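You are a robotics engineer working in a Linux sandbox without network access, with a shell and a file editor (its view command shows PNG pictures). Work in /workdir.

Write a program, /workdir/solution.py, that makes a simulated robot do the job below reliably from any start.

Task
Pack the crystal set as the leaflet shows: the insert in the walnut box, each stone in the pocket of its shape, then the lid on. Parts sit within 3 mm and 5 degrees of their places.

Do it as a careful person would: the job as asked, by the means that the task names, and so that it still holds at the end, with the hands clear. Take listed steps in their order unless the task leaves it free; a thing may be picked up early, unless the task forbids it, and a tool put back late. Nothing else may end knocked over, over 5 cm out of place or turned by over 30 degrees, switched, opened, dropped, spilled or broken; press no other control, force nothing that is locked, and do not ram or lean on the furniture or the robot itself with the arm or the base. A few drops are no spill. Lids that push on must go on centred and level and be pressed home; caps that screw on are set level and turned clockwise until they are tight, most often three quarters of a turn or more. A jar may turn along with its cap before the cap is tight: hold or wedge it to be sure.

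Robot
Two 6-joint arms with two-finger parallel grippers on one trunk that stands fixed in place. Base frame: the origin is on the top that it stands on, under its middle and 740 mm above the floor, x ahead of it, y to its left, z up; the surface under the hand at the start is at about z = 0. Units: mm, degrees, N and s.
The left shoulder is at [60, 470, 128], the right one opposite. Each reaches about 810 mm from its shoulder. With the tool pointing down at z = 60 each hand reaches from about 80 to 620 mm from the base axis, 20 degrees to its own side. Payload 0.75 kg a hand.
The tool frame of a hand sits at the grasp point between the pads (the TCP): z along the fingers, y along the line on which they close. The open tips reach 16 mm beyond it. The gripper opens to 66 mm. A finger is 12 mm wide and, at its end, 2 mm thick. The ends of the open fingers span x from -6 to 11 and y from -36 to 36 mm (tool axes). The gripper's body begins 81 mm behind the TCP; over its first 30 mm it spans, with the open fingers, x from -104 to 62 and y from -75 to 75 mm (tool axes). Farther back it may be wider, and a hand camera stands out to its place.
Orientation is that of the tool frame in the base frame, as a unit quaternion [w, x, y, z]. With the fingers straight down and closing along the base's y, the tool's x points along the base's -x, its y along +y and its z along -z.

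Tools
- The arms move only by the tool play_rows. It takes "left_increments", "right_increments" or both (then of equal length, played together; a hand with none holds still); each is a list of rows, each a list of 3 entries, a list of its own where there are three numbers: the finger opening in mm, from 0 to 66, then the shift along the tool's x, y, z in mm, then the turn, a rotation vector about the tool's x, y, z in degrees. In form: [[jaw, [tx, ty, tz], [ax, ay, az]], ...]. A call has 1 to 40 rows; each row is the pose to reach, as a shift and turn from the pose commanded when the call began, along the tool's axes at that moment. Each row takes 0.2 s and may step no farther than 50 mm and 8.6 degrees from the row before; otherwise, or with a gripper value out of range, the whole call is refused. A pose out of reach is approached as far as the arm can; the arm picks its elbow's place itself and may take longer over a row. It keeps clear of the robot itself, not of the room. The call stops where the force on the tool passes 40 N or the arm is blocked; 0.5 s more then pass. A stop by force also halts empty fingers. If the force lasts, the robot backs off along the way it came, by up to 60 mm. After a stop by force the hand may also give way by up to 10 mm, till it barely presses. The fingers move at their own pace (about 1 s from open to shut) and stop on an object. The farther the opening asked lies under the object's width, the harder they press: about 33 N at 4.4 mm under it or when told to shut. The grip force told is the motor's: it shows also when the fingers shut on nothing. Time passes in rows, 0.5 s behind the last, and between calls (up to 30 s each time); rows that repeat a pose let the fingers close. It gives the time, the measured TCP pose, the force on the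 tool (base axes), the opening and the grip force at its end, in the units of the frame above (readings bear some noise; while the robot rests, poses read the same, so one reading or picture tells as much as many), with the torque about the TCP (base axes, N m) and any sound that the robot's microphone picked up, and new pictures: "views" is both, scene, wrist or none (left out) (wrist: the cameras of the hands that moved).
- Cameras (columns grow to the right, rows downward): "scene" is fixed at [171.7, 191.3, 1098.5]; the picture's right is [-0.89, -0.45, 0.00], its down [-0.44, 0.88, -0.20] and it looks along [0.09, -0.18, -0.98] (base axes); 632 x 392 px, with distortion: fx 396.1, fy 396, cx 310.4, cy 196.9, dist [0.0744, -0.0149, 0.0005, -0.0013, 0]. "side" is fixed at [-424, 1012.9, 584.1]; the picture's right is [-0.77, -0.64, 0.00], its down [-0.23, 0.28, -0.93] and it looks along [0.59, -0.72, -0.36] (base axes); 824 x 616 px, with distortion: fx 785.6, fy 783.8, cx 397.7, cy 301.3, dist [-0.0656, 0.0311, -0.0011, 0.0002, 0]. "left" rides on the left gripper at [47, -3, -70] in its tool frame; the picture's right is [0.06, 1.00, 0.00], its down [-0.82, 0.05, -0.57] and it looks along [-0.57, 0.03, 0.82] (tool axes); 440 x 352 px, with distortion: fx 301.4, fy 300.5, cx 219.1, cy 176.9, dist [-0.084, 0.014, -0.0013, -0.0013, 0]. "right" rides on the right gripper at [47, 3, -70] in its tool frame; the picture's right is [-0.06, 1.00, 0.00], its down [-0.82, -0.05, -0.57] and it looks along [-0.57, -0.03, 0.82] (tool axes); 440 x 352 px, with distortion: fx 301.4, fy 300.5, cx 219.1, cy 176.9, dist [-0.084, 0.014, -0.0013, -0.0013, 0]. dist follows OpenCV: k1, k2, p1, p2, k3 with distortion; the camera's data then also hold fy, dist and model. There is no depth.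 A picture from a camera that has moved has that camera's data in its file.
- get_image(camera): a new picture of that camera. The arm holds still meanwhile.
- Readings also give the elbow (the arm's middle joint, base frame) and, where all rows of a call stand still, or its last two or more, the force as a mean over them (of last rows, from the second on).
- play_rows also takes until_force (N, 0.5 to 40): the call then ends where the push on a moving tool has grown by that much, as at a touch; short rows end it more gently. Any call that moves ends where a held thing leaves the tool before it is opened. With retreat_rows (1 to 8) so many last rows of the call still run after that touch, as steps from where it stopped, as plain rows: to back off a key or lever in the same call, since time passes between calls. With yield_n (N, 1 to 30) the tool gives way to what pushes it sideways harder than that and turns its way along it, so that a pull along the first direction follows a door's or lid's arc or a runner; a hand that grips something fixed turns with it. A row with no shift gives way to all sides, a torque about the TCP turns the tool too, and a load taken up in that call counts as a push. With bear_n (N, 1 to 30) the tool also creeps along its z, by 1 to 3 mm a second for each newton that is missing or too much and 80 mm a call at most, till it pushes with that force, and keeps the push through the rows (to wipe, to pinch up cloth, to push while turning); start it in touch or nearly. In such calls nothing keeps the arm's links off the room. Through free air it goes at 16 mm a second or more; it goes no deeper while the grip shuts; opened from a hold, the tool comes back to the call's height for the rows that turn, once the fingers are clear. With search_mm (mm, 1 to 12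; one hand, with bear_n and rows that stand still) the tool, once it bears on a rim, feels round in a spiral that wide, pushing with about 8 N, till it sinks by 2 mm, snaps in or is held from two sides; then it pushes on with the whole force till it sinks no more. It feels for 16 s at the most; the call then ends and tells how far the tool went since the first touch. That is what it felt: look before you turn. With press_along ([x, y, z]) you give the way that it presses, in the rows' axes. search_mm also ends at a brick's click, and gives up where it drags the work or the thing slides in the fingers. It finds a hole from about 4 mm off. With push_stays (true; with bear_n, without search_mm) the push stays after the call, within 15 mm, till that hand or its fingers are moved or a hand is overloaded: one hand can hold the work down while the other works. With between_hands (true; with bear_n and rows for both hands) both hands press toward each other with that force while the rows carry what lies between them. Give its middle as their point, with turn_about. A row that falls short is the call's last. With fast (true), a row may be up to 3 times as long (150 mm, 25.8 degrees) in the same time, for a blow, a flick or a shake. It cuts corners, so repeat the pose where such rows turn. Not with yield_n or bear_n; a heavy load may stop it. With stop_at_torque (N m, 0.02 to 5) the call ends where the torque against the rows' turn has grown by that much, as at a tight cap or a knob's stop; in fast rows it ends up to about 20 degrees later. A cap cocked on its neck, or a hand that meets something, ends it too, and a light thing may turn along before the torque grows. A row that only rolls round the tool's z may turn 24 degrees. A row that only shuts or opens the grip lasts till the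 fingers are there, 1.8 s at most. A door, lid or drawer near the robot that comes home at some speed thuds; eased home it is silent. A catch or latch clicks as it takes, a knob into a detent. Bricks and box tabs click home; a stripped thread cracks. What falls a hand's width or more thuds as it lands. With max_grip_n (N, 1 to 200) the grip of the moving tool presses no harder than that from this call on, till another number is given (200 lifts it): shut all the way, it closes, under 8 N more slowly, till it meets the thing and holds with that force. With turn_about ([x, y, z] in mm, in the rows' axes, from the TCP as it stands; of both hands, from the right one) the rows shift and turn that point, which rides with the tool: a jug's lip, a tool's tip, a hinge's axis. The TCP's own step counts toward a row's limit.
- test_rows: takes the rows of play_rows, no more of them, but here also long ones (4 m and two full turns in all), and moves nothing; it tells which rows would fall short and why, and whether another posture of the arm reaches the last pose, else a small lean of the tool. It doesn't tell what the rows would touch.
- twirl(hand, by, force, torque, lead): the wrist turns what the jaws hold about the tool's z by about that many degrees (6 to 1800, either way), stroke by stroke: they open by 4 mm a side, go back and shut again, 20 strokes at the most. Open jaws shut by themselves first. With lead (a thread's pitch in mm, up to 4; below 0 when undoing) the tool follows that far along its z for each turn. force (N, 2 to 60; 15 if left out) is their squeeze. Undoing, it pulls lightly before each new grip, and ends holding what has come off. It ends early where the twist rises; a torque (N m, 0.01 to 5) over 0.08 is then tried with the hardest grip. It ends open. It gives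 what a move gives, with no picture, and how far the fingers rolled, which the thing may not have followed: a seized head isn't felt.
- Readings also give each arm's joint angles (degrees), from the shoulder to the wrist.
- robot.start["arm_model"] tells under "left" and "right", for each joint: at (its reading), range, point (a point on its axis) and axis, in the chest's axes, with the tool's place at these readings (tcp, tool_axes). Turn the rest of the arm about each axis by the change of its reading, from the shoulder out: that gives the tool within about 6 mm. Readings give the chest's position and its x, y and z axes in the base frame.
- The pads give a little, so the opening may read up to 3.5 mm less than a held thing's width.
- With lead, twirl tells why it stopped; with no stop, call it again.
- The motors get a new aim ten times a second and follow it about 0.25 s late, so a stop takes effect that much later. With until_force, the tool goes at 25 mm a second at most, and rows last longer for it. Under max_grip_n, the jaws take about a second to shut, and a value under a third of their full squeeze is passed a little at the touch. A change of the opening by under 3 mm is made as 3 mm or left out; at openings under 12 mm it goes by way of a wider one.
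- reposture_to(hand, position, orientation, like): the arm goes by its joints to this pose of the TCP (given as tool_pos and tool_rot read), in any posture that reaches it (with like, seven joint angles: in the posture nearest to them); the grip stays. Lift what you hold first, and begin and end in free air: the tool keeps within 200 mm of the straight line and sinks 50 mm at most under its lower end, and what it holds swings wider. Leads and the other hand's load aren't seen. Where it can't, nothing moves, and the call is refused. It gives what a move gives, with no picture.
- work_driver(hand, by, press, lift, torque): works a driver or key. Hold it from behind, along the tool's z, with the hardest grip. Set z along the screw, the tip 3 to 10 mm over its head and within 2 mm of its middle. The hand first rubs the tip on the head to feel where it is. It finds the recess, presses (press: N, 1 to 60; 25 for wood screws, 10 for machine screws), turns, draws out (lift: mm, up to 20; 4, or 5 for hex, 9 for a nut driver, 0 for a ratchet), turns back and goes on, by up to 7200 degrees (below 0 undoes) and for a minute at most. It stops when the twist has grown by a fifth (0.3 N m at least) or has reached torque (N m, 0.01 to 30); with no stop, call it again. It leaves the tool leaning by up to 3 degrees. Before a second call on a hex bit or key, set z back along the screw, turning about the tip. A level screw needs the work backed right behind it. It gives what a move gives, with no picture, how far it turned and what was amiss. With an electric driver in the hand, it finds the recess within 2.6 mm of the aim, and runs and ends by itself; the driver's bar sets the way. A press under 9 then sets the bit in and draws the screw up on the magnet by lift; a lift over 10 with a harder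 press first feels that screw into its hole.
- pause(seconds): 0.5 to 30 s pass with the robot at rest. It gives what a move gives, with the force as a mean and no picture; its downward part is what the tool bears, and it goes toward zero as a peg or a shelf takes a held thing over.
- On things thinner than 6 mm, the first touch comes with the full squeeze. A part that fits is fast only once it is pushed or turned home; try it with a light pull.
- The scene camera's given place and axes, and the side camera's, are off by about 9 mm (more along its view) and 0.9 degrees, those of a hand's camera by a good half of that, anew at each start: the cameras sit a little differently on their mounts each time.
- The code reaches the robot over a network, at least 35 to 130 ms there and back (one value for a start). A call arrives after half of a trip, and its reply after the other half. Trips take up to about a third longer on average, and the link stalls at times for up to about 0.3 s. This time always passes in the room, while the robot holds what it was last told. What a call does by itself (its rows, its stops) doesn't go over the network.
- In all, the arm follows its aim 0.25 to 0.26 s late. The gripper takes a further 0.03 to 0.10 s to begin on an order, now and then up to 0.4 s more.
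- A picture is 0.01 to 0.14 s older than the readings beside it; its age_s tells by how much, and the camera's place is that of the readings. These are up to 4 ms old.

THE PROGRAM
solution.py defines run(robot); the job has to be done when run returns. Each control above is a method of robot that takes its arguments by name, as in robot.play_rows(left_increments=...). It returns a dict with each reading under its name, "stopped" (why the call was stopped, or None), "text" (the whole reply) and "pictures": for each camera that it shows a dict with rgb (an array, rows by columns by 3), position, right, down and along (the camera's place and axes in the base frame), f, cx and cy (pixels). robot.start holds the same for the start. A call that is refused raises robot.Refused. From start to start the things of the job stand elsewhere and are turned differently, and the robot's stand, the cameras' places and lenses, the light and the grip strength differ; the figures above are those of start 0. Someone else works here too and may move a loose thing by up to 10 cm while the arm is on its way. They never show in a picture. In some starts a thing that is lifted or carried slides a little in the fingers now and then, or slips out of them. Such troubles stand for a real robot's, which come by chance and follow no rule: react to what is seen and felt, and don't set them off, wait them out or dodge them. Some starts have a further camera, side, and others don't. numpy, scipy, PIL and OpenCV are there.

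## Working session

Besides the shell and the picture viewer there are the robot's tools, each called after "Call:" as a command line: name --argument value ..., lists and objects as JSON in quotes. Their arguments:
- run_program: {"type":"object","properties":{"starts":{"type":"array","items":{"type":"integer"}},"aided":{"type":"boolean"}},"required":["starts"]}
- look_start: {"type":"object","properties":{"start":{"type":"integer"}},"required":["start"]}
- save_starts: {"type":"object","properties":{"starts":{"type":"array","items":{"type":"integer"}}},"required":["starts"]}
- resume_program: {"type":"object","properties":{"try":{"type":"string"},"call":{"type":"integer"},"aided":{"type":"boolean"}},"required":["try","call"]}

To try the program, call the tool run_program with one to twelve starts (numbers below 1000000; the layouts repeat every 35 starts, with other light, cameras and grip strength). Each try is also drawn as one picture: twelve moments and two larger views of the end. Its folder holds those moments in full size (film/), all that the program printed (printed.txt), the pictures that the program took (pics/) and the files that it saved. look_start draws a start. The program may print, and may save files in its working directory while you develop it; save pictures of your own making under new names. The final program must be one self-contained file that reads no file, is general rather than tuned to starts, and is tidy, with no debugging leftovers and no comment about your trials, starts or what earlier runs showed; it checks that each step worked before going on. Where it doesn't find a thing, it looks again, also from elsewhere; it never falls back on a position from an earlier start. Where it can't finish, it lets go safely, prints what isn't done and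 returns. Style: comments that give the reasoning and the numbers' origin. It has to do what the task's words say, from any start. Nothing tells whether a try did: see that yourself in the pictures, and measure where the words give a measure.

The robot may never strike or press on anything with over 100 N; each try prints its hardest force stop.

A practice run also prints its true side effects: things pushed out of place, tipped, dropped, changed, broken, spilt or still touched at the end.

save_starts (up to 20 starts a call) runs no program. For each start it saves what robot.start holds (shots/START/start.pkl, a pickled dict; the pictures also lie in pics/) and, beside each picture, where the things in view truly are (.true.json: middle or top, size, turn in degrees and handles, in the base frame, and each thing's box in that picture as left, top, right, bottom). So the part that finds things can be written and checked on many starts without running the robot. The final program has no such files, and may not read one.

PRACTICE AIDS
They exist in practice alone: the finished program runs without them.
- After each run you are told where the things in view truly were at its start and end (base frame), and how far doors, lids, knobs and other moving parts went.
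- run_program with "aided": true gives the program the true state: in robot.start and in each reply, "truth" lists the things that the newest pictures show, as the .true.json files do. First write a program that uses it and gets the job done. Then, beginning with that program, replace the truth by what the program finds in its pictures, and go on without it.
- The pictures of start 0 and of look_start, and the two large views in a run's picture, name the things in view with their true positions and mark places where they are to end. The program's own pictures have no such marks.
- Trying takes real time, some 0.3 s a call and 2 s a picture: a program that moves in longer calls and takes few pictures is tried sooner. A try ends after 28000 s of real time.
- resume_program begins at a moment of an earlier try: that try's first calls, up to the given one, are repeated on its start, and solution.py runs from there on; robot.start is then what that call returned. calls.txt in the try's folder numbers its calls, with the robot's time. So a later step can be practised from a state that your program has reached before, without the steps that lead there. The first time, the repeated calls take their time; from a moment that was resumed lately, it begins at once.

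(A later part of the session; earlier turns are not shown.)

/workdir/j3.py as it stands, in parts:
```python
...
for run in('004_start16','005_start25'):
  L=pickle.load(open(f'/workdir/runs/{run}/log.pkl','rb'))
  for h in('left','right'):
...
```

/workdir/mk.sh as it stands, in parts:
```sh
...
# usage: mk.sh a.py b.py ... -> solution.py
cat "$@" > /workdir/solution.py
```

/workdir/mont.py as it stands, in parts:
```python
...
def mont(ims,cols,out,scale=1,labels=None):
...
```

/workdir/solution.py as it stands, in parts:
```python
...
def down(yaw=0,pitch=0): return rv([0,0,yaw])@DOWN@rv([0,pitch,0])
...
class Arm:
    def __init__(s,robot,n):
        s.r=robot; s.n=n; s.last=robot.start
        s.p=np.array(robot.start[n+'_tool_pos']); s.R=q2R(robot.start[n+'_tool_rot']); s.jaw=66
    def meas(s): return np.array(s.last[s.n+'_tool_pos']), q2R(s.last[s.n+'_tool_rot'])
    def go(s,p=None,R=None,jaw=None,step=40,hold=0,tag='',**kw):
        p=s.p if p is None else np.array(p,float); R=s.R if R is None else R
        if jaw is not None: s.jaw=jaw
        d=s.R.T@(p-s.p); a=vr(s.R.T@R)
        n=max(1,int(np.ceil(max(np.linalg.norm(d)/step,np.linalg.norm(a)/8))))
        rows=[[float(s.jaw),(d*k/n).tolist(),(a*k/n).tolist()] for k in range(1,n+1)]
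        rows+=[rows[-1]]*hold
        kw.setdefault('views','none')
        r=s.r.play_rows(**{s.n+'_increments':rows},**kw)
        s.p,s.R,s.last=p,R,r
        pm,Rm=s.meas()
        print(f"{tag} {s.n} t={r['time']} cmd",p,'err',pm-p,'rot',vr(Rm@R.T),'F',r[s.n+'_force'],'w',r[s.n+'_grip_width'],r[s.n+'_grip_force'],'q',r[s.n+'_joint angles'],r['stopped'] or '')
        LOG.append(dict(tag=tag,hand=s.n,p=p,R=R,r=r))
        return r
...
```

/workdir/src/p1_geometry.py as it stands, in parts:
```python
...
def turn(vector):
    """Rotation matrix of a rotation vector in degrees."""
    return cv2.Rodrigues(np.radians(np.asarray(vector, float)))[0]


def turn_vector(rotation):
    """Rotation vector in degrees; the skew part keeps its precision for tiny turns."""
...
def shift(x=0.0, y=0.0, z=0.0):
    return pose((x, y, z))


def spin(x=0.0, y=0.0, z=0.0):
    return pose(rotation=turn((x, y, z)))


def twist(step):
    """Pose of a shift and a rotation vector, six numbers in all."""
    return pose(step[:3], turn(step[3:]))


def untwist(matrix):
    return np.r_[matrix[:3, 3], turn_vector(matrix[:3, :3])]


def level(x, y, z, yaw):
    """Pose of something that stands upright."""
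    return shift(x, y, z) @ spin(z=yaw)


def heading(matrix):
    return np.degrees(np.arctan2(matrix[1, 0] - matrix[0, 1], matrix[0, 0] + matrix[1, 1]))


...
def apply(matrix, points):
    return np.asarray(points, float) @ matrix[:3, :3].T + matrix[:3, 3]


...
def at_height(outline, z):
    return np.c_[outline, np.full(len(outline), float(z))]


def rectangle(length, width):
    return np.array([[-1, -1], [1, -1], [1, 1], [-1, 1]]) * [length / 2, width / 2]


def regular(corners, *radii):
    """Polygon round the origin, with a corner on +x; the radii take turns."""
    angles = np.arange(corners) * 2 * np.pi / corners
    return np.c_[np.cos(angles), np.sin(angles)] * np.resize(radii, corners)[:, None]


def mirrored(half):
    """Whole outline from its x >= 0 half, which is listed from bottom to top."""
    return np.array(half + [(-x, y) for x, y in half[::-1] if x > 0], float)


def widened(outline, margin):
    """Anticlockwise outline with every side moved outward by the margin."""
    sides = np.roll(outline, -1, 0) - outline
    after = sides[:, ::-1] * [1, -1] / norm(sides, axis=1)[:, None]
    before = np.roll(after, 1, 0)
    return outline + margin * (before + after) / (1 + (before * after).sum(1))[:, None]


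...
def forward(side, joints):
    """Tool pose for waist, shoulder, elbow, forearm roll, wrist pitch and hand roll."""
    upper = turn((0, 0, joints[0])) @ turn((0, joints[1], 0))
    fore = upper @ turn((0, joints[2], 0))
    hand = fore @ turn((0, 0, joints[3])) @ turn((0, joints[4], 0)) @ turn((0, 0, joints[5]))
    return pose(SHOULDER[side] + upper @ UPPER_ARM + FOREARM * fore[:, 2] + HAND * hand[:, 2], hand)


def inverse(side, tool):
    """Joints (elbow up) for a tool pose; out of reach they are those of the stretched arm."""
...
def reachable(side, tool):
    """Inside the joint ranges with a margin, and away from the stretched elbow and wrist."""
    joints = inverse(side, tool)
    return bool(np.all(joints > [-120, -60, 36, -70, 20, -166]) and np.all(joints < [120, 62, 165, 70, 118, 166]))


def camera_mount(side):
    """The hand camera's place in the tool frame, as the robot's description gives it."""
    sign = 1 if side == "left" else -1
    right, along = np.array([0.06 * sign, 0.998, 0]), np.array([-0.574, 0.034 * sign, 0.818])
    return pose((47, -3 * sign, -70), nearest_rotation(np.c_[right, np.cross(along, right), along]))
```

```bash
cd /workdir && cat > src/p2_parts.py <<'E'
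# ---------------------------------------------------------------------------- the parts
# Sizes were measured on the set by fitting these outlines to many pictures. A part's frame has
# its origin in the middle of its underside, x along its length and z up.

BOX_SIZE, BOX_INSIDE, BOX_FLOOR = (296.0, 58.0, 20.0), (286.4, 48.4), 4.0
CRADLE_SIZE, CRADLE_INSIDE = (334.6, 88.6, 8.9), (299.6, 61.6)
INSERT_SIZE, POCKET_PITCH, POCKET_DEPTH, POCKET_PLAY = (284.5, 46.6, 22.0), 40.0, 8.0, 1.0
LID_SIZE, LABEL_SIZE, LABEL_DOTS = (296.0, 58.0, 34.0), (150.5, 36.3), (31.6, -9.5)
TRAY_FLOOR = 4.0
TABLE_COLOUR = np.array([190.0, 172.0, 130.0])      # the pictures are balanced to this

# In the leaflet's order, which is also that of the pockets along the insert's x. Each entry:
# pocket outline, height of the straight sides, whole height, colour of the top, the angle after
# which the shape repeats, and the lines (in the stone's frame) on which flat pads hold it still.
STONES = {
    "cube": (rectangle(23.07, 23.07), 21, 21, (175, 70, 55), 90, (0, 90)),
    "drop": (mirrored([(0, -14.15), (7.08, -11.89), (11.44, -6.32), (11.58, 0.07), (7.98, 7.43), (1.7, 15.96)]),
             21, 21, (225, 125, 50), 360, (0,)),
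    "star": (regular(12, 17.39, 10.5), 21, 21, (235, 200, 75), 60, (0, 60, 120)),
    "heart": (mirrored([(0, -15.36), (7.73, -8.76), (13.46, -1.48), (15.09, 5.13), (12.21, 11.32), (6.4, 13.09), (0, 9.3)]),
              21, 21, (85, 170, 105), 360, (0,)),
    "oval": (mirrored([(2.48, -17.11), (6.78, -13.56), (9.57, -7.49), (10.58, 0), (9.57, 7.49), (6.78, 13.56), (2.48, 17.11)]),
             21, 21, (100, 205, 200), 180, (0,)),
    "diamond": (regular(4, 13.27, 18.76), 21, 21, (65, 90, 185), 180, (35.3, 144.7)),
    "amethyst": (regular(6, 13.68), 15, 28, (155, 115, 205), 60, (30, 90, 150)),
}

# A sample of a model's edge: its point, the edge's direction, the normal of the upright face
# that it bounds, and the contrast (+1: the feature is higher on the normal's side, 0: the edge
# is hidden) when that face is turned to the camera and when it is turned away.
EDGE = np.dtype([("at", float, 3), ("along", float, 3), ("normal", float, 3), ("facing", float), ("averted", float)])


def rim(outline, z, facing, averted, step, hollow=False):
    """Edge samples round an anticlockwise outline; corners are left out, being blurred."""
    samples = []
    for start, end in zip(outline, np.roll(outline, -1, 0)):
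        length = norm(end - start)
        along = (end - start) / length
        normal = np.array([along[1], -along[0]]) * (-1 if hollow else 1)
        count = max(1, round((length - 1.4) / step))
        for distance in 0.7 + (np.arange(count) + 0.5) * (length - 1.4) / count:
            samples.append(((*(start + distance * along), z), (*along, 0), (*normal, 0), facing, averted))
    return np.array(samples, EDGE)


def prism(outline, height):
    return np.vstack([at_height(outline, 0), at_height(outline, height)])


class Part:
    """A rigid thing: its edges, and the colour mix (feature) in which they stand out best."""

    def __init__(self, name, outline, height, feature, edges):
        self.name, self.outline, self.height, self.edges = name, outline, height, edges
        self.feature = np.array(feature, float)
        self.top = height
        self.corners = prism(outline, height)
        self.holder = None


BRIGHTNESS = (1 / 3, 1 / 3, 1 / 3)


def make_box():
    outline, cradle_top = rectangle(*BOX_SIZE[:2]), CRADLE_SIZE[2]
    return Part("box", outline, BOX_SIZE[2], BRIGHTNESS, np.concatenate([
        rim(outline, BOX_SIZE[2], -1, 1, 4), rim(rectangle(*BOX_INSIDE), BOX_SIZE[2], -1, -1, 4, hollow=True),
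        rim(rectangle(*CRADLE_INSIDE), cradle_top, 1, 0, 4), rim(rectangle(*CRADLE_SIZE[:2]), cradle_top, -1, -1, 4)]))


def pocket_place(number):
    """Pose, in the insert's frame, of a stone that sits in its pocket."""
    return shift(POCKET_PITCH * (number - (len(STONES) - 1) / 2), 0, INSERT_SIZE[2] - POCKET_DEPTH)


def make_insert():
    """Blue less some red lifts the grey insert above table, cradle and walnut alike."""
    outline, top = rectangle(*INSERT_SIZE[:2]), INSERT_SIZE[2]
    pockets = [rim(entry[0] + pocket_place(number)[:2, 3], top, -1, -1, 2, hollow=True)
               for number, entry in enumerate(STONES.values())]
    return Part("insert", outline, top, (-0.5, 0, 1.5), np.concatenate([rim(outline, top, -1, -1, 3)] + pockets))


def make_lid():
    outline, top = rectangle(*LID_SIZE[:2]), LID_SIZE[2]
    return Part("lid", outline, top, BRIGHTNESS, np.concatenate([
        rim(outline, top, -1, 1, 4), rim(outline, 0, 1, 0, 4), rim(rectangle(*LABEL_SIZE), top, -1, -1, 2)]))


def make_stone(name):
    """In the stone's own hue its top outshines its shaded sides, and these all that is grey."""
    pocket, shoulder, height, colour, period, grips = STONES[name]
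    outline = widened(pocket, -POCKET_PLAY)
    chroma = colour - np.mean(colour)
    stone = Part(name, outline, height, chroma / norm(chroma),
                 np.concatenate([rim(outline, shoulder, -1, -1, 1), rim(outline, 0, -1, 0, 1.5)]))
    stone.top, stone.corners = shoulder, np.vstack([prism(outline, shoulder), [0, 0, height]])
    stone.colour, stone.period, stone.grips = np.array(colour, float), period, grips
    stone.number = list(STONES).index(name)
    return stone


# Corners of a finger's silhouette in the tool frame (y counted from its pad), triangulated from
# pictures at several openings: back of the finger, the tip's three corners, the inner edge's root.
FINGER = np.array([(13.9, 13.9, -12), (8.2, 1.7, 16.1), (8.2, 0, 16.1), (-1.7, -0.1, 16.1), (-22.3, 5.7, -40)])
FINGER_TIP, FINGER_MIDDLE = 16.1, 2.5


def finger_edges(opening):
    samples = []
    for sign in (1, -1):
        corners = (FINGER + [0, opening / 2, 0]) * [1, sign, 1]
        for first, shares in ((0, np.linspace(0, 0.95, 20)), (2, np.linspace(0.15, 0.85, 10)), (3, np.linspace(0.04, 1, 30))):
            side = corners[first + 1] - corners[first]
            outward = np.cross(corners[first] - [47, 0, -70], side) * sign
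            samples += [(corners[first] + share * side, side / norm(side), outward / norm(outward), 1, 1) for share in shares]
    return np.array(samples, EDGE)


E
cat > src/p3_vision.py <<'E'
# ---------------------------------------------------------------------------- pictures


class View:
    """A hand camera's picture, with the joints and the opening at which it was taken."""

    def __init__(self, picture, arm):
        self.arm, self.joints, self.opening = arm, arm.joints, arm.opening
        self.raw = cv2.GaussianBlur(picture["rgb"].astype(np.float32), (0, 0), 0.6)
        self.size = np.array(self.raw.shape[1::-1])
        self.focal = np.array([picture["f"], picture.get("fy", picture["f"])])
        self.centre = np.array([picture["cx"], picture["cy"]])
        self.lens = picture.get("dist", np.zeros(5))
        self.camera = None
        self.free = np.ones(self.raw.shape[:2], np.uint8)

    @property
    def rgb(self):
        return self.raw * self.arm.balance.astype(np.float32)

    def pixels(self, points):
        """Projects points in the camera's frame, with OpenCV's lens model."""
        x, y = np.moveaxis(np.clip(points[..., :2] / np.maximum(points[..., 2:], 1), -1.6, 1.6), -1, 0)
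        k1, k2, p1, p2, k3 = self.lens
        r2 = x * x + y * y
        radial = 1 + r2 * (k1 + r2 * (k2 + r2 * k3))
        return self.centre + self.focal * np.stack([x * radial + 2 * p1 * x * y + p2 * (r2 + 2 * x * x),
                                                    y * radial + p1 * (r2 + 2 * y * y) + 2 * p2 * x * y], -1)

    def cover(self, free, points, margin=3):
        """Clears in a mask the convex silhouette of points given in the camera's frame."""
        points = points[points[:, 2] > 10]
        if len(points) > 2:
            hull = cv2.convexHull(self.pixels(points).round().astype(np.int32))
            cv2.fillConvexPoly(free, hull, 0)
            cv2.polylines(free, [hull], True, 0, 2 * margin + 1)

    def hide_fingers(self, mount):
        """Each finger is a wedge on a wide root that fills the picture's lower corner."""
        wedge = np.vstack([FINGER[:4], np.linspace(FINGER[3], (-27.8, 7.2, -55), 6)])
        root = np.array([(15, 13, -12), (15, 45, -12), (15, 80, -12), (-22, 80, -50), (-22, 8, -50)])
        for sign in (1, -1):
            for piece in (wedge, root):
                self.cover(self.free, apply(inv(mount), (piece + [0, self.opening / 2, 0]) * [1, sign, 1]))

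    def sample(self, image, pixels, method=cv2.INTER_LINEAR):
        pixels = pixels.astype(np.float32)
        return cv2.remap(image, pixels[..., 0], pixels[..., 1], method, borderMode=cv2.BORDER_CONSTANT)

    def is_free(self, free, pixels):
        inside = np.all((pixels > 2) & (pixels < self.size - 3), -1)
        spot = np.clip(pixels.round().astype(int), 0, self.size - 1)
        return inside & (free[spot[..., 1], spot[..., 0]] > 0)


class EdgeSearch:
    """Looks across each visible sample of a model for the picture's edge of the right contrast."""

    def __init__(self, view, image, free, edges, placed, reach):
        sight = inv(placed)[:3, 3] - edges["at"]
        facing = (sight * edges["normal"]).sum(1) / norm(sight, axis=1)
        contrast = np.where(facing > 0, edges["facing"], edges["averted"])
        # A face seen at a grazing angle is too thin to tell its two edges apart.
        grazing = (facing > 0) & (facing < 0.07) & (edges["facing"] != edges["averted"])
        points = apply(placed, edges["at"])
        seen = (contrast != 0) & ~grazing & (points[:, 2] > 20) & view.is_free(free, view.pixels(points))
        edges, contrast, points = edges[seen], contrast[seen], points[seen]
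        self.edges, self.count = edges, len(edges)
        self.slopes, self.offsets, self.weights = np.zeros((0, 6)), np.zeros(0), np.zeros(0)
        if not self.count:
            return
        self.pixels = view.pixels(points)
        flow = np.stack([view.pixels(points + 0.01 * axis) - self.pixels for axis in placed[:3, :3].T], -1) / 0.01
        tangent = np.einsum("nij,nj->ni", flow, edges["along"])
        tangent /= norm(tangent, axis=1)[:, None] + 1e-9
        across = tangent[:, ::-1] * [-1, 1]
        across *= (contrast * np.sign(np.einsum("ni,nij,nj->n", across, flow, edges["normal"])))[:, None]
        pull = np.einsum("ni,nij->nj", across, flow)
        self.across, self.slopes = across, np.c_[pull, np.radians(np.cross(edges["at"], pull))]

        steps = np.arange(-reach - 1, reach + 1.1, 0.5)
        line = self.pixels[:, None] + steps[:, None] * across[:, None]
        profile = sum(view.sample(image, line + side * tangent[:, None], cv2.INTER_CUBIC) for side in (-0.7, 0, 0.7)) / 3
        rise = profile[:, 2:] - profile[:, :-2]
        before, middle, after = rise[:, :-2], rise[:, 1:-1], rise[:, 2:]
        peaks = (middle >= before) & (middle > after) & view.is_free(free, line[:, 2:-2])
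        best = (np.where(peaks, middle, 0) * np.exp(-0.5 * (steps[2:-2] / reach) ** 2)).argmax(1)
        pick = np.arange(self.count), best
        bulge = np.minimum(before[pick] - 2 * middle[pick] + after[pick], -1e-6)
        self.offsets = steps[2:-2][best] + np.clip(0.25 * (before[pick] - after[pick]) / bulge, -0.5, 0.5)
        # The cameras' grain gives rises of about 2 levels a pixel; from 10 on an edge is sharp.
        self.weights = np.where(peaks[pick], np.clip((middle[pick] - 2) / 8, 0, 1), 0)

    def matched(self, step):
        """Which samples have an edge within a pixel of where this step puts them."""
        return (self.weights > 0) & (abs(self.offsets - self.slopes @ step) < 1)


class Plan:
    """Pictures merged into a map of one horizontal plane, in the axes of a given frame."""

    def __init__(self, views, frame, half_size, cell):
        self.frame, self.cell = frame, cell
        self.xs, self.ys = (np.arange(-half, half + cell / 2, cell) for half in half_size)
        grid = np.stack([*np.meshgrid(self.xs, self.ys), np.zeros((len(self.ys), len(self.xs)))], -1)
        total, weight = 0, 0
        for view in views:
            points = apply(inv(view.camera) @ frame, grid)
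            pixels = view.pixels(points)
            # The nearest picture counts most, as it is the sharpest.
            share = (view.is_free(view.free, pixels) & (points[..., 2] > 20)) * (300 / norm(points, axis=-1)) ** 6
            total, weight = total + view.sample(view.rgb, pixels) * share[..., None], weight + share
        self.seen = weight > 0
        self.rgb = (total / np.maximum(weight, 1e-12)[..., None]).astype(np.float32)

    def matches(self, likeness, regions, yaws, count=1, apart=60):
        """Best places of a pattern, as (score, pose), the best first.

        likeness runs from 0 to 1. A region is (outline, hole or None, weight); the score sums
        weight times its mean likeness, taken from -1 to 1, with 0 where nothing was seen.
        """
        evidence = ((2 * likeness - 1) * self.seen).astype(np.float32)
        radius = int(max(norm(outline, axis=1).max() for outline, _, _ in regions) / self.cell) + 2
        best, best_yaw = np.full(evidence.shape, -np.inf, np.float32), np.zeros(evidence.shape)
        for yaw in yaws:
            kernel = 0
            for outline, hole, weight in regions:
                mask = np.zeros((2 * radius + 1,) * 2, np.uint8)
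                for polygon, value in ((outline, 255), (hole, 0)):
                    if polygon is not None:
                        corners = (polygon @ turn((0, 0, yaw))[:2, :2].T / self.cell + radius) * 16
                        cv2.fillPoly(mask, [corners.round().astype(np.int32)], value, cv2.LINE_AA, 4)
                kernel = kernel + mask * np.float32(weight / mask.sum())
            score = cv2.filter2D(evidence, -1, kernel, borderType=cv2.BORDER_CONSTANT)
            best_yaw[score > best] = yaw
            best = np.maximum(best, score)
        found = []
        for _ in range(count):
            row, column = np.unravel_index(best.argmax(), best.shape)
            found.append((best[row, column], self.frame @ level(self.xs[column], self.ys[row], 0, best_yaw[row, column])))
            cv2.circle(best, (int(column), int(row)), int(apart / self.cell), -9, -1)
        return found


def ramp(value, low, high):
    return np.clip((value - low) / (high - low), 0, 1)


def walnut_likeness(rgb):
    """Walnut is dark and redder than green; the table is light, tray and robot are grey."""
    red, green, _ = np.moveaxis(rgb + 1, -1, 0)
    return ramp(green / TABLE_COLOUR[1], 0.8, 0.66) * ramp(red / green, 1.06, 1.16)


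def grey_likeness(rgb):
    """The insert has no tint, unlike the table, and is far lighter than tray and robot."""
    red, green, blue = np.moveaxis(rgb + 1, -1, 0)
    return ramp(blue / red, 0.76, 0.86) * ramp(blue / red, 1.3, 1.15) * ramp(green / TABLE_COLOUR[1], 0.36, 0.5)


def stone_likeness(rgb, stone):
    """The stone's hue, at least about half as saturated and as strong as its top in full light."""
    wanted = norm(stone.colour - stone.colour.mean())
    chroma = rgb - rgb.mean(-1, keepdims=True)
    strength = norm(chroma, axis=-1) + 1e-6
    hue_error = np.degrees(np.arccos(np.clip(chroma @ stone.feature / strength, -1, 1)))
    saturation = strength / (rgb.mean(-1) + 5) / (wanted / stone.colour.mean())
    leeway = 14 if stone.colour[0] > stone.colour[2] else 28        # red, orange and yellow lie close
    return ramp(hue_error, leeway, 0.6 * leeway) * ramp(saturation, 0.5, 0.7) * ramp(strength / wanted, 0.3, 0.55)


E
cat > src/p4_belief.py <<'E'
# ---------------------------------------------------------------------------- the estimate


class Belief:
    """One extended Kalman filter over the arms' errors and the parts' poses."""

    def __init__(self):
        self.mean, self.cov = np.zeros(0), np.zeros((0, 0))

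    def add(self, spread):
        """Appends unknowns that are zero give or take the spread; returns their indices."""
        index = len(self.mean) + np.arange(len(spread))
        self.mean, self.cov = np.pad(self.mean, (0, len(spread))), np.pad(self.cov, (0, len(spread)))
        self.reset(index, spread)
        return index

    def reset(self, index, spread):
        self.mean[index], self.cov[index, :], self.cov[:, index] = 0, 0, 0
        self.loosen(index, spread)

    def loosen(self, index, spread):
        self.cov[index, index] += np.square(spread)

    def fade(self, index, spread, keep):
        """Lets an error of the given spread keep only a share of its value, and renews the rest."""
        self.mean[index] *= keep
        self.cov[index, :] *= keep
        self.cov[:, index] *= keep
        self.loosen(index, np.array(spread) * np.sqrt(1 - keep ** 2))

    def match(self, view, image, free, edges, predict, index, reaches):
        """Fits a model to a picture without changing the belief yet.

        predict gives the model's pose in the camera's frame for a state, and index lists the
        unknowns that it depends on. The search narrows over reaches, in pixels.
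        """
        # What blur and the model's own errors leave unknown however many samples agree.
        floor = np.diag(np.square([0.08, 0.08, 0.15, 0.05, 0.05, 0.03]))
        state, slack = self.mean.copy(), np.zeros(6)
        for reach in reaches:
            placed = predict(state)
            back, slopes = inv(placed), np.zeros((6, len(state)))
            for unknown in index:
                nudged = state.copy()
                nudged[unknown] += 0.01
                slopes[:, unknown] = untwist(back @ predict(nudged)) / 0.01
            search = EdgeSearch(view, image, free, edges, placed @ twist(slack), reach)
            link = self.cov @ slopes.T
            spread = slopes @ link + floor
            expected, step = slopes @ (self.mean - state) - slack, np.zeros(6)
            for tolerance in np.maximum(reach * 0.6 ** np.arange(6), 0.5):
                misses = (search.offsets - search.slopes @ step) / tolerance
                # A sample is good to 0.6 px; those that miss by more than the tolerance drop out.
                weights = search.weights / (1 + misses ** 2) ** 2 / 0.6 ** 2
                knowledge = search.slopes.T @ (weights[:, None] * search.slopes)
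                gain = inv(np.eye(6) + knowledge @ spread)
                pull = gain @ (search.slopes.T @ (weights * search.offsets) - knowledge @ expected)
                step = expected + spread @ pull
            state, slack = self.mean + link @ pull, floor @ pull
        shrink = link @ gain @ knowledge @ link.T
        return Match(search, search.matched(step), state, self.cov - (shrink + shrink.T) / 2, np.sqrt(pull @ spread @ pull))

    def accept(self, match):
        self.mean, self.cov = match.mean, match.cov


class Match:
    """A fit: how many samples agree, their share, and by how many sigmas it moves the belief."""

    def __init__(self, search, matched, mean, cov, surprise):
        self.search, self.matched, self.mean, self.cov, self.surprise = search, matched, mean, cov, surprise
        self.count = int(matched.sum())
        self.share = self.count / max(search.count, 1)


E
```

```text
(no output)
```

```bash
cd /workdir && python - <<'E'
import re
s=open('src/p4_belief.py').read()
s=s.replace("def match(self, view, image, free, edges, predict, index, reaches):","def match(self, view, image, free, edges, predict, index, reaches, guess=None):")
s=s.replace("""        unknowns that it depends on. The search narrows over reaches, in pixels.""","""        unknowns that it depends on. The search starts at the guessed pose, if there is one,
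        and narrows over reaches, in pixels.""")
s=s.replace("""        state, slack = self.mean.copy(), np.zeros(6)
""","""        state = self.mean.copy()
        slack = np.zeros(6) if guess is None else untwist(inv(predict(state)) @ guess)
""")
open('src/p4_belief.py','w').write(s)
s=open('src/p2_parts.py').read()
s=s.replace("""        self.holder = None

""","""        self.belief = self.index = self.base = self.holder = None

    def join(self, belief):
        self.belief, self.index = belief, belief.add(np.zeros(6))
        return self

    def put(self, base, spread, holder=None):
        \"\"\"Starts a new estimate: in the base frame, or in the tool frame of the holding arm.\"\"\"
        self.base, self.holder = base, holder
        self.belief.reset(self.index, spread)

    def local(self, state=None):
        return self.base @ twist((self.belief.mean if state is None else state)[self.index])

    def pose(self, state=None):
        return self.holder.tool(state) @ self.local(state) if self.holder else self.local(state)

""")
open('src/p2_parts.py','w').write(s)
E
cat > src/p5_arm.py <<'E'
# ---------------------------------------------------------------------------- one arm

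OPEN = 66.0
TRAVEL, CARRY, CREEP = 36.0, 22.0, 4.0      # top speeds in mm a row; the robot allows 50


def hand_pose(x, y, z, yaw, pitch=0.0):
    """Fingers down and the camera looking toward yaw; a pitch makes it look more steeply down."""
    return level(x, y, z, yaw) @ FINGERS_DOWN @ spin(y=pitch)


def aimed_at(point, distance, yaw, pitch=0.0):
    """Hand pose that has the point in the clear middle of the picture, between the fingertips."""
    return hand_pose(*point, yaw, pitch) @ shift(-47 + 0.42 * distance, 0, 70 - 0.91 * distance)


class Arm:
    """Moves one arm by its true (estimated) tool pose, allowing for its soft, sticky joints."""

    # What constant joint offsets leave unexplained; it changes as the arm moves on.
    WOBBLE = (0.5, 0.5, 0.4, 0.12, 0.12, 0.12)

    def __init__(self, robot, side, belief):
        self.robot, self.side, self.belief = robot, side, belief
        self.sign = 1 if side == "left" else -1
        # Spreads as the description gives them: degrees in the joints, millimetres in the mount.
        self.offsets = belief.add((0.7, 1, 1.2, 2, 2, 2))
        self.mount_error = belief.add((4, 4, 7, 0.35, 0.35, 0.35))
        self.wobble = belief.add(self.WOBBLE)
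        self.unknowns = np.r_[self.offsets, self.mount_error, self.wobble]
        self.balance, self.nominal_mount = np.ones(3), camera_mount(side)
        # Reading less command after a joint has turned down (row 0) or up (row 1); learned in use.
        self.lag = np.array([[0.1, 1.3, 0.5, 0.15, 0.2, 0.2], [-0.1, -0.6, -0.3, -0.15, -0.2, -0.2]])
        self.jaw = OPEN
        self.read(robot.start)
        self.command = self.joints.copy()

    def read(self, reply):
        """The joints read to 0.1 degrees; the tool's pose, good to 0.1 mm, refines them."""
        self.reply, self.opening = reply, reply[self.side + "_grip_width"]
        joints = np.delete(reply[self.side + "_joint angles"], 2) * np.array([-self.sign, 1, 1, -self.sign, 1, -self.sign])
        w, *axis = reply[self.side + "_tool_rot"]
        told = pose(reply[self.side + "_tool_pos"], turn(np.degrees(2 * np.arctan2(norm(axis), w)) * np.array(axis) / norm(axis)))
        tool, trust = forward(self.side, joints), 1 / np.array([0.1, 0.1, 0.1, 0.04, 0.04, 0.04])
        slopes = np.array([untwist(inv(tool) @ forward(self.side, joints + 0.01 * unit)) / 0.01 for unit in np.eye(6)]).T
        self.joints = joints + np.linalg.lstsq(np.vstack([slopes * trust[:, None], np.eye(6) / 0.035]),
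                                               np.r_[untwist(inv(tool) @ told) * trust, np.zeros(6)], rcond=None)[0]

    def tool(self, state=None, joints=None):
        state = self.belief.mean if state is None else state
        return forward(self.side, (self.joints if joints is None else joints) + state[self.offsets]) @ twist(state[self.wobble])

    def mount(self, state=None):
        return self.nominal_mount @ twist((self.belief.mean if state is None else state)[self.mount_error])

    def camera(self, state=None, joints=None):
        return self.tool(state, joints) @ self.mount(state)

    def joints_for(self, tool):
        """The joint readings at which the tool truly has this pose."""
        state = self.belief.mean
        return inverse(self.side, tool @ inv(twist(state[self.wobble]))) - state[self.offsets]

    def can_reach(self, tool):
        return reachable(self.side, forward(self.side, self.joints_for(tool))) and reachable(self.side, tool)

    def outward(self, point):
        """Heading from the shoulder to a point: there the hand's roll is in its middle."""
        x, y = np.subtract(point[:2], SHOULDER[self.side][:2])
        return np.degrees(np.arctan2(y, x))

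    def between(self, first, last, pace):
        """Poses on the straight way between two sets of joints, starting and ending softly."""
        start, end = forward(self.side, first), forward(self.side, last)
        # The hand cannot roll past half a turn, so the joints say which way round it goes.
        swing = (last[0] - last[5]) - (first[0] - first[5])
        rest = turn_vector((turn((0, 0, swing)) @ start[:3, :3]).T @ end[:3, :3])
        way = end[:3, 3] - start[:3, 3]
        angle = norm(turn_vector(turn((0, 0, swing / 20)) @ start[:3, :3] @ turn(rest / 20) @ start[:3, :3].T)) * 20
        count = int(np.ceil(1.35 * max(norm(way) / pace, angle / min(8.0, 0.3 * pace), 0.01)))
        time = np.arange(1, count + 1) / count
        return [pose(start[:3, 3] + share * way, turn((0, 0, share * swing)) @ start[:3, :3] @ turn(share * rest))
                for share in 0.4 * time + 0.6 * (1 - np.cos(np.pi * time)) / 2]

    def play(self, poses, look=False, **options):
        """Commands these poses, one a row; returns the picture at the end if asked to look."""
        before = self.tool()
        poses = list(poses) + list(poses[-1:]) * look      # a still row lets the picture catch up
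        while poses:
            # Rows are turns from the call's first pose: 20 of them stay under half a turn.
            chunk, poses = poses[:20], poses[20:]
            back = inv(forward(self.side, self.command))
            rows = [[float(self.jaw), step[:3].tolist(), step[3:].tolist()] for step in (untwist(back @ one) for one in chunk)]
            self.read(self.robot.play_rows(**{self.side + "_increments": rows},
                                           views="wrist" if look and not poses else "none", **options))
            self.command = inverse(self.side, chunk[-1])
            self.stopped = self.reply["stopped"]
            if self.stopped:
                self.command = self.joints - self.lag.mean(0)
                break
        gone = untwist(inv(before) @ self.tool())
        self.belief.fade(self.wobble, self.WOBBLE, 0.98 * np.exp(-norm(gone[:3]) / 200 - norm(gone[3:]) / 90))
        if look:
            pictures = self.reply["pictures"] or self.robot.get_image(camera=self.side)["pictures"]
            view = View(pictures[self.side], self)
            view.camera = self.camera()
            view.hide_fingers(self.mount())
            return view
        return None

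    def stay(self, jaw=None, rows=1, look=False, **options):
        self.jaw = self.jaw if jaw is None else jaw
        return self.play([forward(self.side, self.command)] * rows, look, **options)

    def command_for(self, joints, start, error):
        """Each joint trails by its friction, which builds up within about 0.1 degrees of turn."""
        lag = np.where(joints > start, self.lag[1], self.lag[0])
        return joints - lag - (error - lag) * np.exp(-abs(joints - start) / 0.1)

    def go(self, *targets, pace=TRAVEL, jaw=None, look=False, **options):
        """Moves through true tool poses along straight lines."""
        self.jaw = self.jaw if jaw is None else jaw
        poses, joints, command = [], self.joints, self.command
        for target in targets:
            start, goal = joints, self.joints_for(target)
            aim = self.command_for(goal, start, start - command)
            poses += self.between(command, aim, pace)
            joints, command = goal, aim
        view = self.play(poses, look, **options)
        if not self.stopped and len(poses) > 1:
            last = self.command - inverse(self.side, poses[-2])
            for joint in np.flatnonzero((abs(joints - start) > 1) & (last * (joints - start) > 0)):
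                row = int(last[joint] > 0)
                self.lag[row, joint] += 0.4 * (self.joints[joint] - self.command[joint] - self.lag[row, joint])
        return view

    def see_fingers(self, view):
        """The fingers' outline in the picture shows how the camera sits on the hand."""
        match = self.belief.match(view, view.raw.mean(2), np.ones_like(view.free), finger_edges(view.opening),
                                  lambda state: inv(self.mount(state)), self.mount_error, (30, 20, 10, 5, 3, 2, 2))
        if match.share < 0.6 or match.surprise > 6:
            return False
        self.belief.accept(match)
        view.camera, view.free[:] = self.camera(), 1
        view.hide_fingers(self.mount())
        return True

    def balance_colours(self, view):
        """Takes the picture's commonest tint, that of the table, for the known one."""
        pixels = view.raw[view.free > 0][::7] + 1
        tint = np.log(pixels[:, 0] / pixels[:, 2])
        table = pixels[(abs(tint - np.median(tint)) < 0.1) & (pixels[:, 1] > np.percentile(pixels[:, 1], 30))]
        self.balance = TABLE_COLOUR / np.median(table if len(table) else pixels, 0)


E
cat > src/p6_scene.py <<'E'
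# ---------------------------------------------------------------------------- finding things


class Trouble(Exception):
    """A step has failed and cannot be put right."""


def standing(across, around, height=0.15):
    """Spread of the pose of something that stands on a level surface."""
    return across, across, height, 0.05, 0.05, around


class Scene:
    """The two arms and the parts, and the ways to find a part and to measure its pose."""

    def __init__(self, robot):
        self.belief = Belief()
        self.left, self.right = (Arm(robot, side, self.belief) for side in ("left", "right"))
        self.box, self.insert, self.lid = (make().join(self.belief) for make in (make_box, make_insert, make_lid))
        self.stones = [make_stone(name).join(self.belief) for name in STONES]

    def fit(self, view, part, reaches=(4, 2, 2), behind=(), guess=None, edges=None):
        """Matches a part to the picture, leaving out what the fingers and the given parts hide."""
        arm, free = view.arm, view.free.copy()
        for other in behind:
            view.cover(free, apply(inv(view.camera) @ other.pose(), other.corners))

        def predict(state):
            if part.holder is arm:
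                return inv(arm.mount(state)) @ part.local(state)
            return inv(arm.camera(state, view.joints)) @ part.pose(state)

        unknowns = np.r_[part.index, arm.mount_error if part.holder is arm else arm.unknowns]
        if part.holder not in (None, arm):
            unknowns = np.r_[unknowns, part.holder.unknowns]
        return self.belief.match(view, view.rgb @ part.feature.astype(np.float32), free, part.edges if edges is None else edges,
                                 predict, unknowns, reaches, None if guess is None else inv(view.camera) @ guess)

    def trust(self, view, match, share=0.6, count=25):
        """Takes a match into the belief if enough edges agree and it is no wild jump."""
        good = match.share >= share and match.count >= count and match.surprise < 6
        if good:
            self.belief.accept(match)
            view.camera = view.arm.camera(joints=view.joints)
        return good

    def candidates(self, views, part, frame, half_size, yaws=range(0, 180, 3), count=1):
        """Where a long part may lie, from its colour inside its outline and none round it."""
        plan = Plan(views, frame @ shift(z=part.height), half_size, 3.0)
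        regions = [(widened(part.outline, 14), widened(part.outline, 4), -0.4)]
        if part is self.insert:
            likeness, regions = grey_likeness(plan.rgb), regions + [(part.outline, None, 0.6)]
        else:
            label = rectangle(*LABEL_SIZE)
            likeness = walnut_likeness(plan.rgb)
            regions += [(part.outline, label, 0.45), (label, None, -0.15 if part is self.lid else 0.15)]
        return [(score, place @ shift(z=-part.height)) for score, place in plan.matches(likeness, regions, yaws, count)]

    def calibrate(self, arm):
        """Learns the arm's errors from its fingers and from the box, seen from all sides."""
        y = arm.sign
        vantages = [hand_pose(250, 270 * y, 240, -90 * y, 12), hand_pose(170, 100 * y, 250, -20 * y, 10),
                    hand_pose(330, 200 * y, 240, -120 * y, 12), hand_pose(200, 330 * y, 240, -50 * y, 10)]
        fingers = 0
        for vantage in vantages:
            fingers += arm.see_fingers(arm.go(vantage, jaw=30, look=True))
            view = arm.stay(OPEN, rows=4, look=True)
            fingers += arm.see_fingers(view)
            arm.balance_colours(view)
            if fingers >= 2 and self.first_sight_of_box(view):
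                break
        else:
            raise Trouble(f"the {arm.side} hand's camera does not find the box")
        spot = apply(self.box.pose(), (-100 * y, 0, BOX_SIZE[2]))
        seen = 0
        for swing, pitch, distance in ((-40, 0, 200), (-90, 0, 270), (-150, 15, 200), (0, -10, 160), (70, 0, 260), (140, 15, 200)):
            view_point = aimed_at(spot, distance, arm.outward(spot) + swing * y, pitch)
            # Between the camera's pole and the leaflet, and not over the middle of the table.
            if arm.can_reach(view_point) and 140 < view_point[0, 3] < 400:
                view = arm.go(view_point, look=True)
                guess = self.candidates([view], self.box, self.box.pose(), (210, 90), range(-8, 9))[0][1]
                seen += any(self.trust(view, self.fit(view, self.box, (7, 5, 3, 2, 2), guess=start), count=60) for start in (None, guess))
        if seen < 2:
            raise Trouble(f"the {arm.side} arm could not be calibrated on the box")

    def first_sight_of_box(self, view):
        known = self.box.base is not None
        for _, guess in self.candidates([view], self.box, shift(300, 50), (330, 400), count=3):
            # The leaflet shows the box with its -x end, which takes the cube, at the robot's left.
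            guess = guess @ spin(z=180 * (guess[1, 0] > 0))
            if not known:
                self.box.put(guess, standing(40, 10))
            if self.trust(view, self.fit(view, self.box, (12, 8, 5, 3, 2, 2), guess=guess), count=100):
                return True
        self.box.base = self.box.base if known else None
        return False


E
cat > dev.py <<'E'
# ---- development only
import pickle as _pk, time as _tm, os as _os
np.set_printoptions(precision=2, suppress=True, linewidth=200)
NOTE=[]
def note(*a):
    t=' '.join(str(round(x,2)) if isinstance(x,float) else str(x) for x in a); NOTE.append(t)
    if ECHO: print(t)
ECHO=False
class Logged:
    def __init__(s,robot): s.r=robot; s.start=robot.start; s.Refused=robot.Refused; s.log=[('start',{},robot.start)]; s.pics=0
    def __getattr__(s,n):
        def f(**k):
            r=getattr(s.r,n)(**k); s.log.append((n,k,r))
            if r.get('stopped'): note('  STOP',len(s.log)-1,r['stopped'])
            return r
        return f
class Replay:
    class Refused(Exception): pass
    def __init__(s,path,live=None,upto=10**9): s.log=_pk.load(open(path,'rb')); s.start=s.log[0][2]; s.k=0; s.live=live; s.upto=upto
    def __getattr__(s,n):
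        def f(**k):
            s.k+=1
            if s.k>s.upto: return getattr(s.live,n)(**k)
            if s.k>=len(s.log): raise EOFError
            r=s.log[s.k][2]
            if s.log[s.k][0]!=n or ('views' in k and k['views']!=s.log[s.k][1].get('views')): raise EOFError('diverged at %d'%s.k)
            return r
        return f
FITS=[]
_match=Belief.match
def _logged_match(self,view,image,free,edges,predict,index,reaches,guess=None):
    m=_match(self,view,image,free,edges,predict,index,reaches,guess); m.view=view; m.free=free
    m.name=getattr(CUR[0],'name','fingers'); CUR[0]=None; m.call=len(ROBOT[0].log)-1 if ROBOT else -1
    d=untwist(inv(predict(self.mean))@predict(m.mean))
    note(f'   fit{len(FITS)} c{m.call} {view.arm.side[0]} {m.name} n={m.count} sh={m.share:.2f} su={m.surprise:.1f}',d); FITS.append(m); return m
Belief.match=_logged_match
CUR=[None];ROBOT=[]
_fit=Scene.fit
def _logged_fit(self,view,part,*a,**k): CUR[0]=part; return _fit(self,view,part,*a,**k)
Scene.fit=_logged_fit
def picture(m,scale=2):
    im=(255*(np.clip(m.view.rgb[:,:,::-1],0,255)/255.)**.8*(0.75+.25*m.free[...,None])).astype(np.uint8); im=cv2.resize(im,None,fx=scale,fy=scale,interpolation=cv2.INTER_CUBIC)
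    if m.search.count:
        for u,g in zip((m.search.pixels+.5)*scale-.5,m.matched): cv2.circle(im,(int(round(u[0])),int(round(u[1]))),1,(0,255,0) if g else (0,0,255),-1)
    cv2.putText(im,f'{FITS.index(m)} c{m.call} {m.name} {m.count} {m.share:.2f}',(3,14),0,.5,(255,255,0),1,cv2.LINE_AA); return im
_real_run=globals().get('run')
def run(robot):
    t0=_tm.time(); r=Logged(robot); ROBOT[:]=[r]
    try: (globals().get('experiment') or _real_run)(r)
    finally:
        if not isinstance(robot,Replay):
            _pk.dump(r.log,open('log.pkl','wb')); open('notes.txt','w').write('\n'.join(NOTE)+'\n')
        print('calls',len(r.log),'pics',sum(bool(e[2].get('pictures')) for e in r.log),'real',round(_tm.time()-t0),'sim',[e[2]['time'] for e in r.log if 'time' in e[2]][-1])
E
cat > x1.py <<'E'
def experiment(robot):
    s=Scene(robot); L,R=s.left,s.right
    R.go(hand_pose(240,-400,220,20))
    s.calibrate(L); print('L',s.belief.mean[L.unknowns[:12]],np.sqrt(np.diag(s.belief.cov))[L.offsets],s.box.pose()[:3,3],round(heading(s.box.pose()),2))
    for p in [(250,60,240,0,10),(200,220,240,0,10),(250,390,240,0,10),(260,540,240,10,10),(330,250,240,-150,10)]: L.go(hand_pose(*p),look=True)
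    L.go(hand_pose(240,400,220,-20))
    s.calibrate(R); print('R',s.belief.mean[R.unknowns[:12]],np.sqrt(np.diag(s.belief.cov))[R.offsets],s.box.pose()[:3,3],round(heading(s.box.pose()),2))
    for p in [(170,-160,200,0,12),(230,-290,200,0,12),(300,-400,200,50,12)]: R.go(hand_pose(*p),look=True)
    print(L.lag,R.lag)
E
cat > rp.py <<'E'
import sys,glob,os
sys.path.insert(0,'/workdir')
def load(*extra):
    g={}; exec(compile(''.join(open(f).read() for f in sorted(glob.glob('/workdir/src/p*.py'))+['/workdir/dev.py']+list(extra)),'prog','exec'),g); return g
def rundir(n): return glob.glob('/workdir/runs/%03d_*'%int(n))[0]
def replay(n,*extra,own=False,echo=False):
    if own: g={}; exec(compile(open(rundir(n)+'/solution.py').read(),'prog','exec'),g)
    else: g=load(*extra)
    g['ECHO']=echo
    try: g['run'](g['Replay'](rundir(n)+'/log.pkl'))
    except EOFError as e: print('replay ended',e)
    return g
E
cat > f4.py <<'E'
from rp import *
globals().update(load())
import pickle
from mont import *
class Rb: pass
bad=[];t0=_tm.time() if 0 else 0
for n in range(35):
    r=Rb(); r.start=pickle.load(open(f'shots/{n}/start.pkl','rb')); s=Scene(r)
    for a in(s.left,s.right):
        v=View(r.start['pictures'][a.side],a); ok=a.see_fingers(v); m=FITS[-1]
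        if m.share<.85: bad.append(m)
        if n<4 or m.share<.85: print(n,NOTE[-1],s.belief.mean[a.mount_error])
if bad: mont([picture(m,1) for m in bad[:12]],4,'tmp/a.png')
E
cat mk.sh; python f4.py
```

```text
#!/bin/bash
# usage: mk.sh a.py b.py ... -> solution.py
cat "$@" > /workdir/solution.py
0    fit0 c-1 l fingers n=113 sh=0.94 su=1.9 [-3.17  4.87  4.41  0.29  0.17  0.17] [-5.18 -0.59 -5.57 -0.19  0.33  0.02]
0    fit1 c-1 r fingers n=116 sh=0.99 su=1.2 [-4.27  3.03  0.33 -0.04  0.03  0.07] [-3.29 -3.19 -2.62 -0.03  0.   -0.08]
1    fit2 c-1 l fingers n=104 sh=0.92 su=2.7 [ 0.75  4.6  -3.77 -0.05 -0.51  0.61] [-5.11 -1.01  3.39  0.51  0.34 -0.51]
1    fit3 c-1 r fingers n=120 sh=1.00 su=1.8 [-3.83  0.31  4.63 -0.23 -0.49 -0.16] [-0.06  0.3  -5.96  0.48 -0.3  -0.02]
2    fit4 c-1 l fingers n=43 sh=0.36 su=4.3 [-5.36 -0.59 18.39 -0.93  0.35  0.36] [0. 0. 0. 0. 0. 0.]
2    fit5 c-1 r fingers n=105 sh=1.00 su=2.4 [ 6.83  3.59 -9.8  -0.45 -0.24  0.15] [-2.79  0.4  12.06  0.21 -0.29 -0.39]
3    fit6 c-1 l fingers n=103 sh=0.97 su=2.0 [ 2.16  4.17 -8.82  0.17  0.11  0.18] [-4.61 -3.66  8.33 -0.12  0.24 -0.05]
3    fit7 c-1 r fingers n=111 sh=0.93 su=3.3 [ 3.11  1.49  0.84 -0.6   0.93 -0.28] [-0.42  1.7   1.08 -0.96 -0.6  -0.08]
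4    fit9 c-1 r fingers n=84 sh=0.75 su=1.2 [-0.95 -1.83 -5.02  0.11 -0.06  0.13] [ 1.54 -3.65  3.49  0.07  0.16 -0.04]
7    fit15 c-1 r fingers n=100 sh=0.84 su=2.0 [ 7.44  1.39  0.79  0.05  0.32 -0.19] [-0.9   6.15  3.63 -0.31 -0.05  0.2 ]
11    fit23 c-1 r fingers n=97 sh=0.81 su=2.3 [-6.12  3.    6.18 -0.17  0.32 -0.5 ] [-2.68 -1.84 -8.49 -0.33 -0.42  0.32]
13    fit27 c-1 r fingers n=96 sh=0.83 su=1.5 [ 1.52 -1.08 -3.47 -0.37  0.16 -0.16] [ 1.72 -1.07  3.69 -0.18 -0.39 -0.08]
24    fit49 c-1 r fingers n=85 sh=0.71 su=4.4 [-11.66   5.45   8.4   -0.05  -0.71   0.99] [ -7.02  -3.13 -13.35   0.7    0.5   -0.86]
29    fit58 c-1 l fingers n=31 sh=0.51 su=5.6 [  8.41  -2.37 -32.86  -0.23   0.14   0.17] [0. 0. 0. 0. 0. 0.]
31    fit63 c-1 r fingers n=96 sh=0.80 su=1.9 [ 5.85  0.45  2.47 -0.22  0.35  0.08] [ 0.09  5.69  1.31 -0.36 -0.11 -0.18]
34    fit69 c-1 r fingers n=43 sh=0.37 su=2.4 [ 4.59  7.44  1.99  0.14  0.25 -0.18] [0. 0. 0. 0. 0. 0.]
```

```bash
cd /workdir && python - <<'E'
s=open('src/p5_arm.py').read()
old=s[s.index('        match = self.belief.match(view, view.raw.mean(2)'):s.index('            return False\n        self.belief.accept(match)')]
new='''        # The mount is least sure along the view, so the search starts from three depths.
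        match = max((self.belief.match(view, view.raw.mean(2), np.ones_like(view.free), finger_edges(view.opening),
                                       lambda state: inv(self.mount(state)), self.mount_error, (reach, 14, 8, 4, 2, 2),
                                       shift(z=depth) @ inv(self.mount()))
                     for reach, depth in ((14, 0), (30, 0), (22, -9), (22, 9))), key=lambda match: match.count)
        if match.share < 0.75 or match.count < 50 or match.surprise > 6:
'''
open('src/p5_arm.py','w').write(s.replace(old,new))
E
./mk.sh src/p*.py dev.py x1.py
```

```text
(no output)
```

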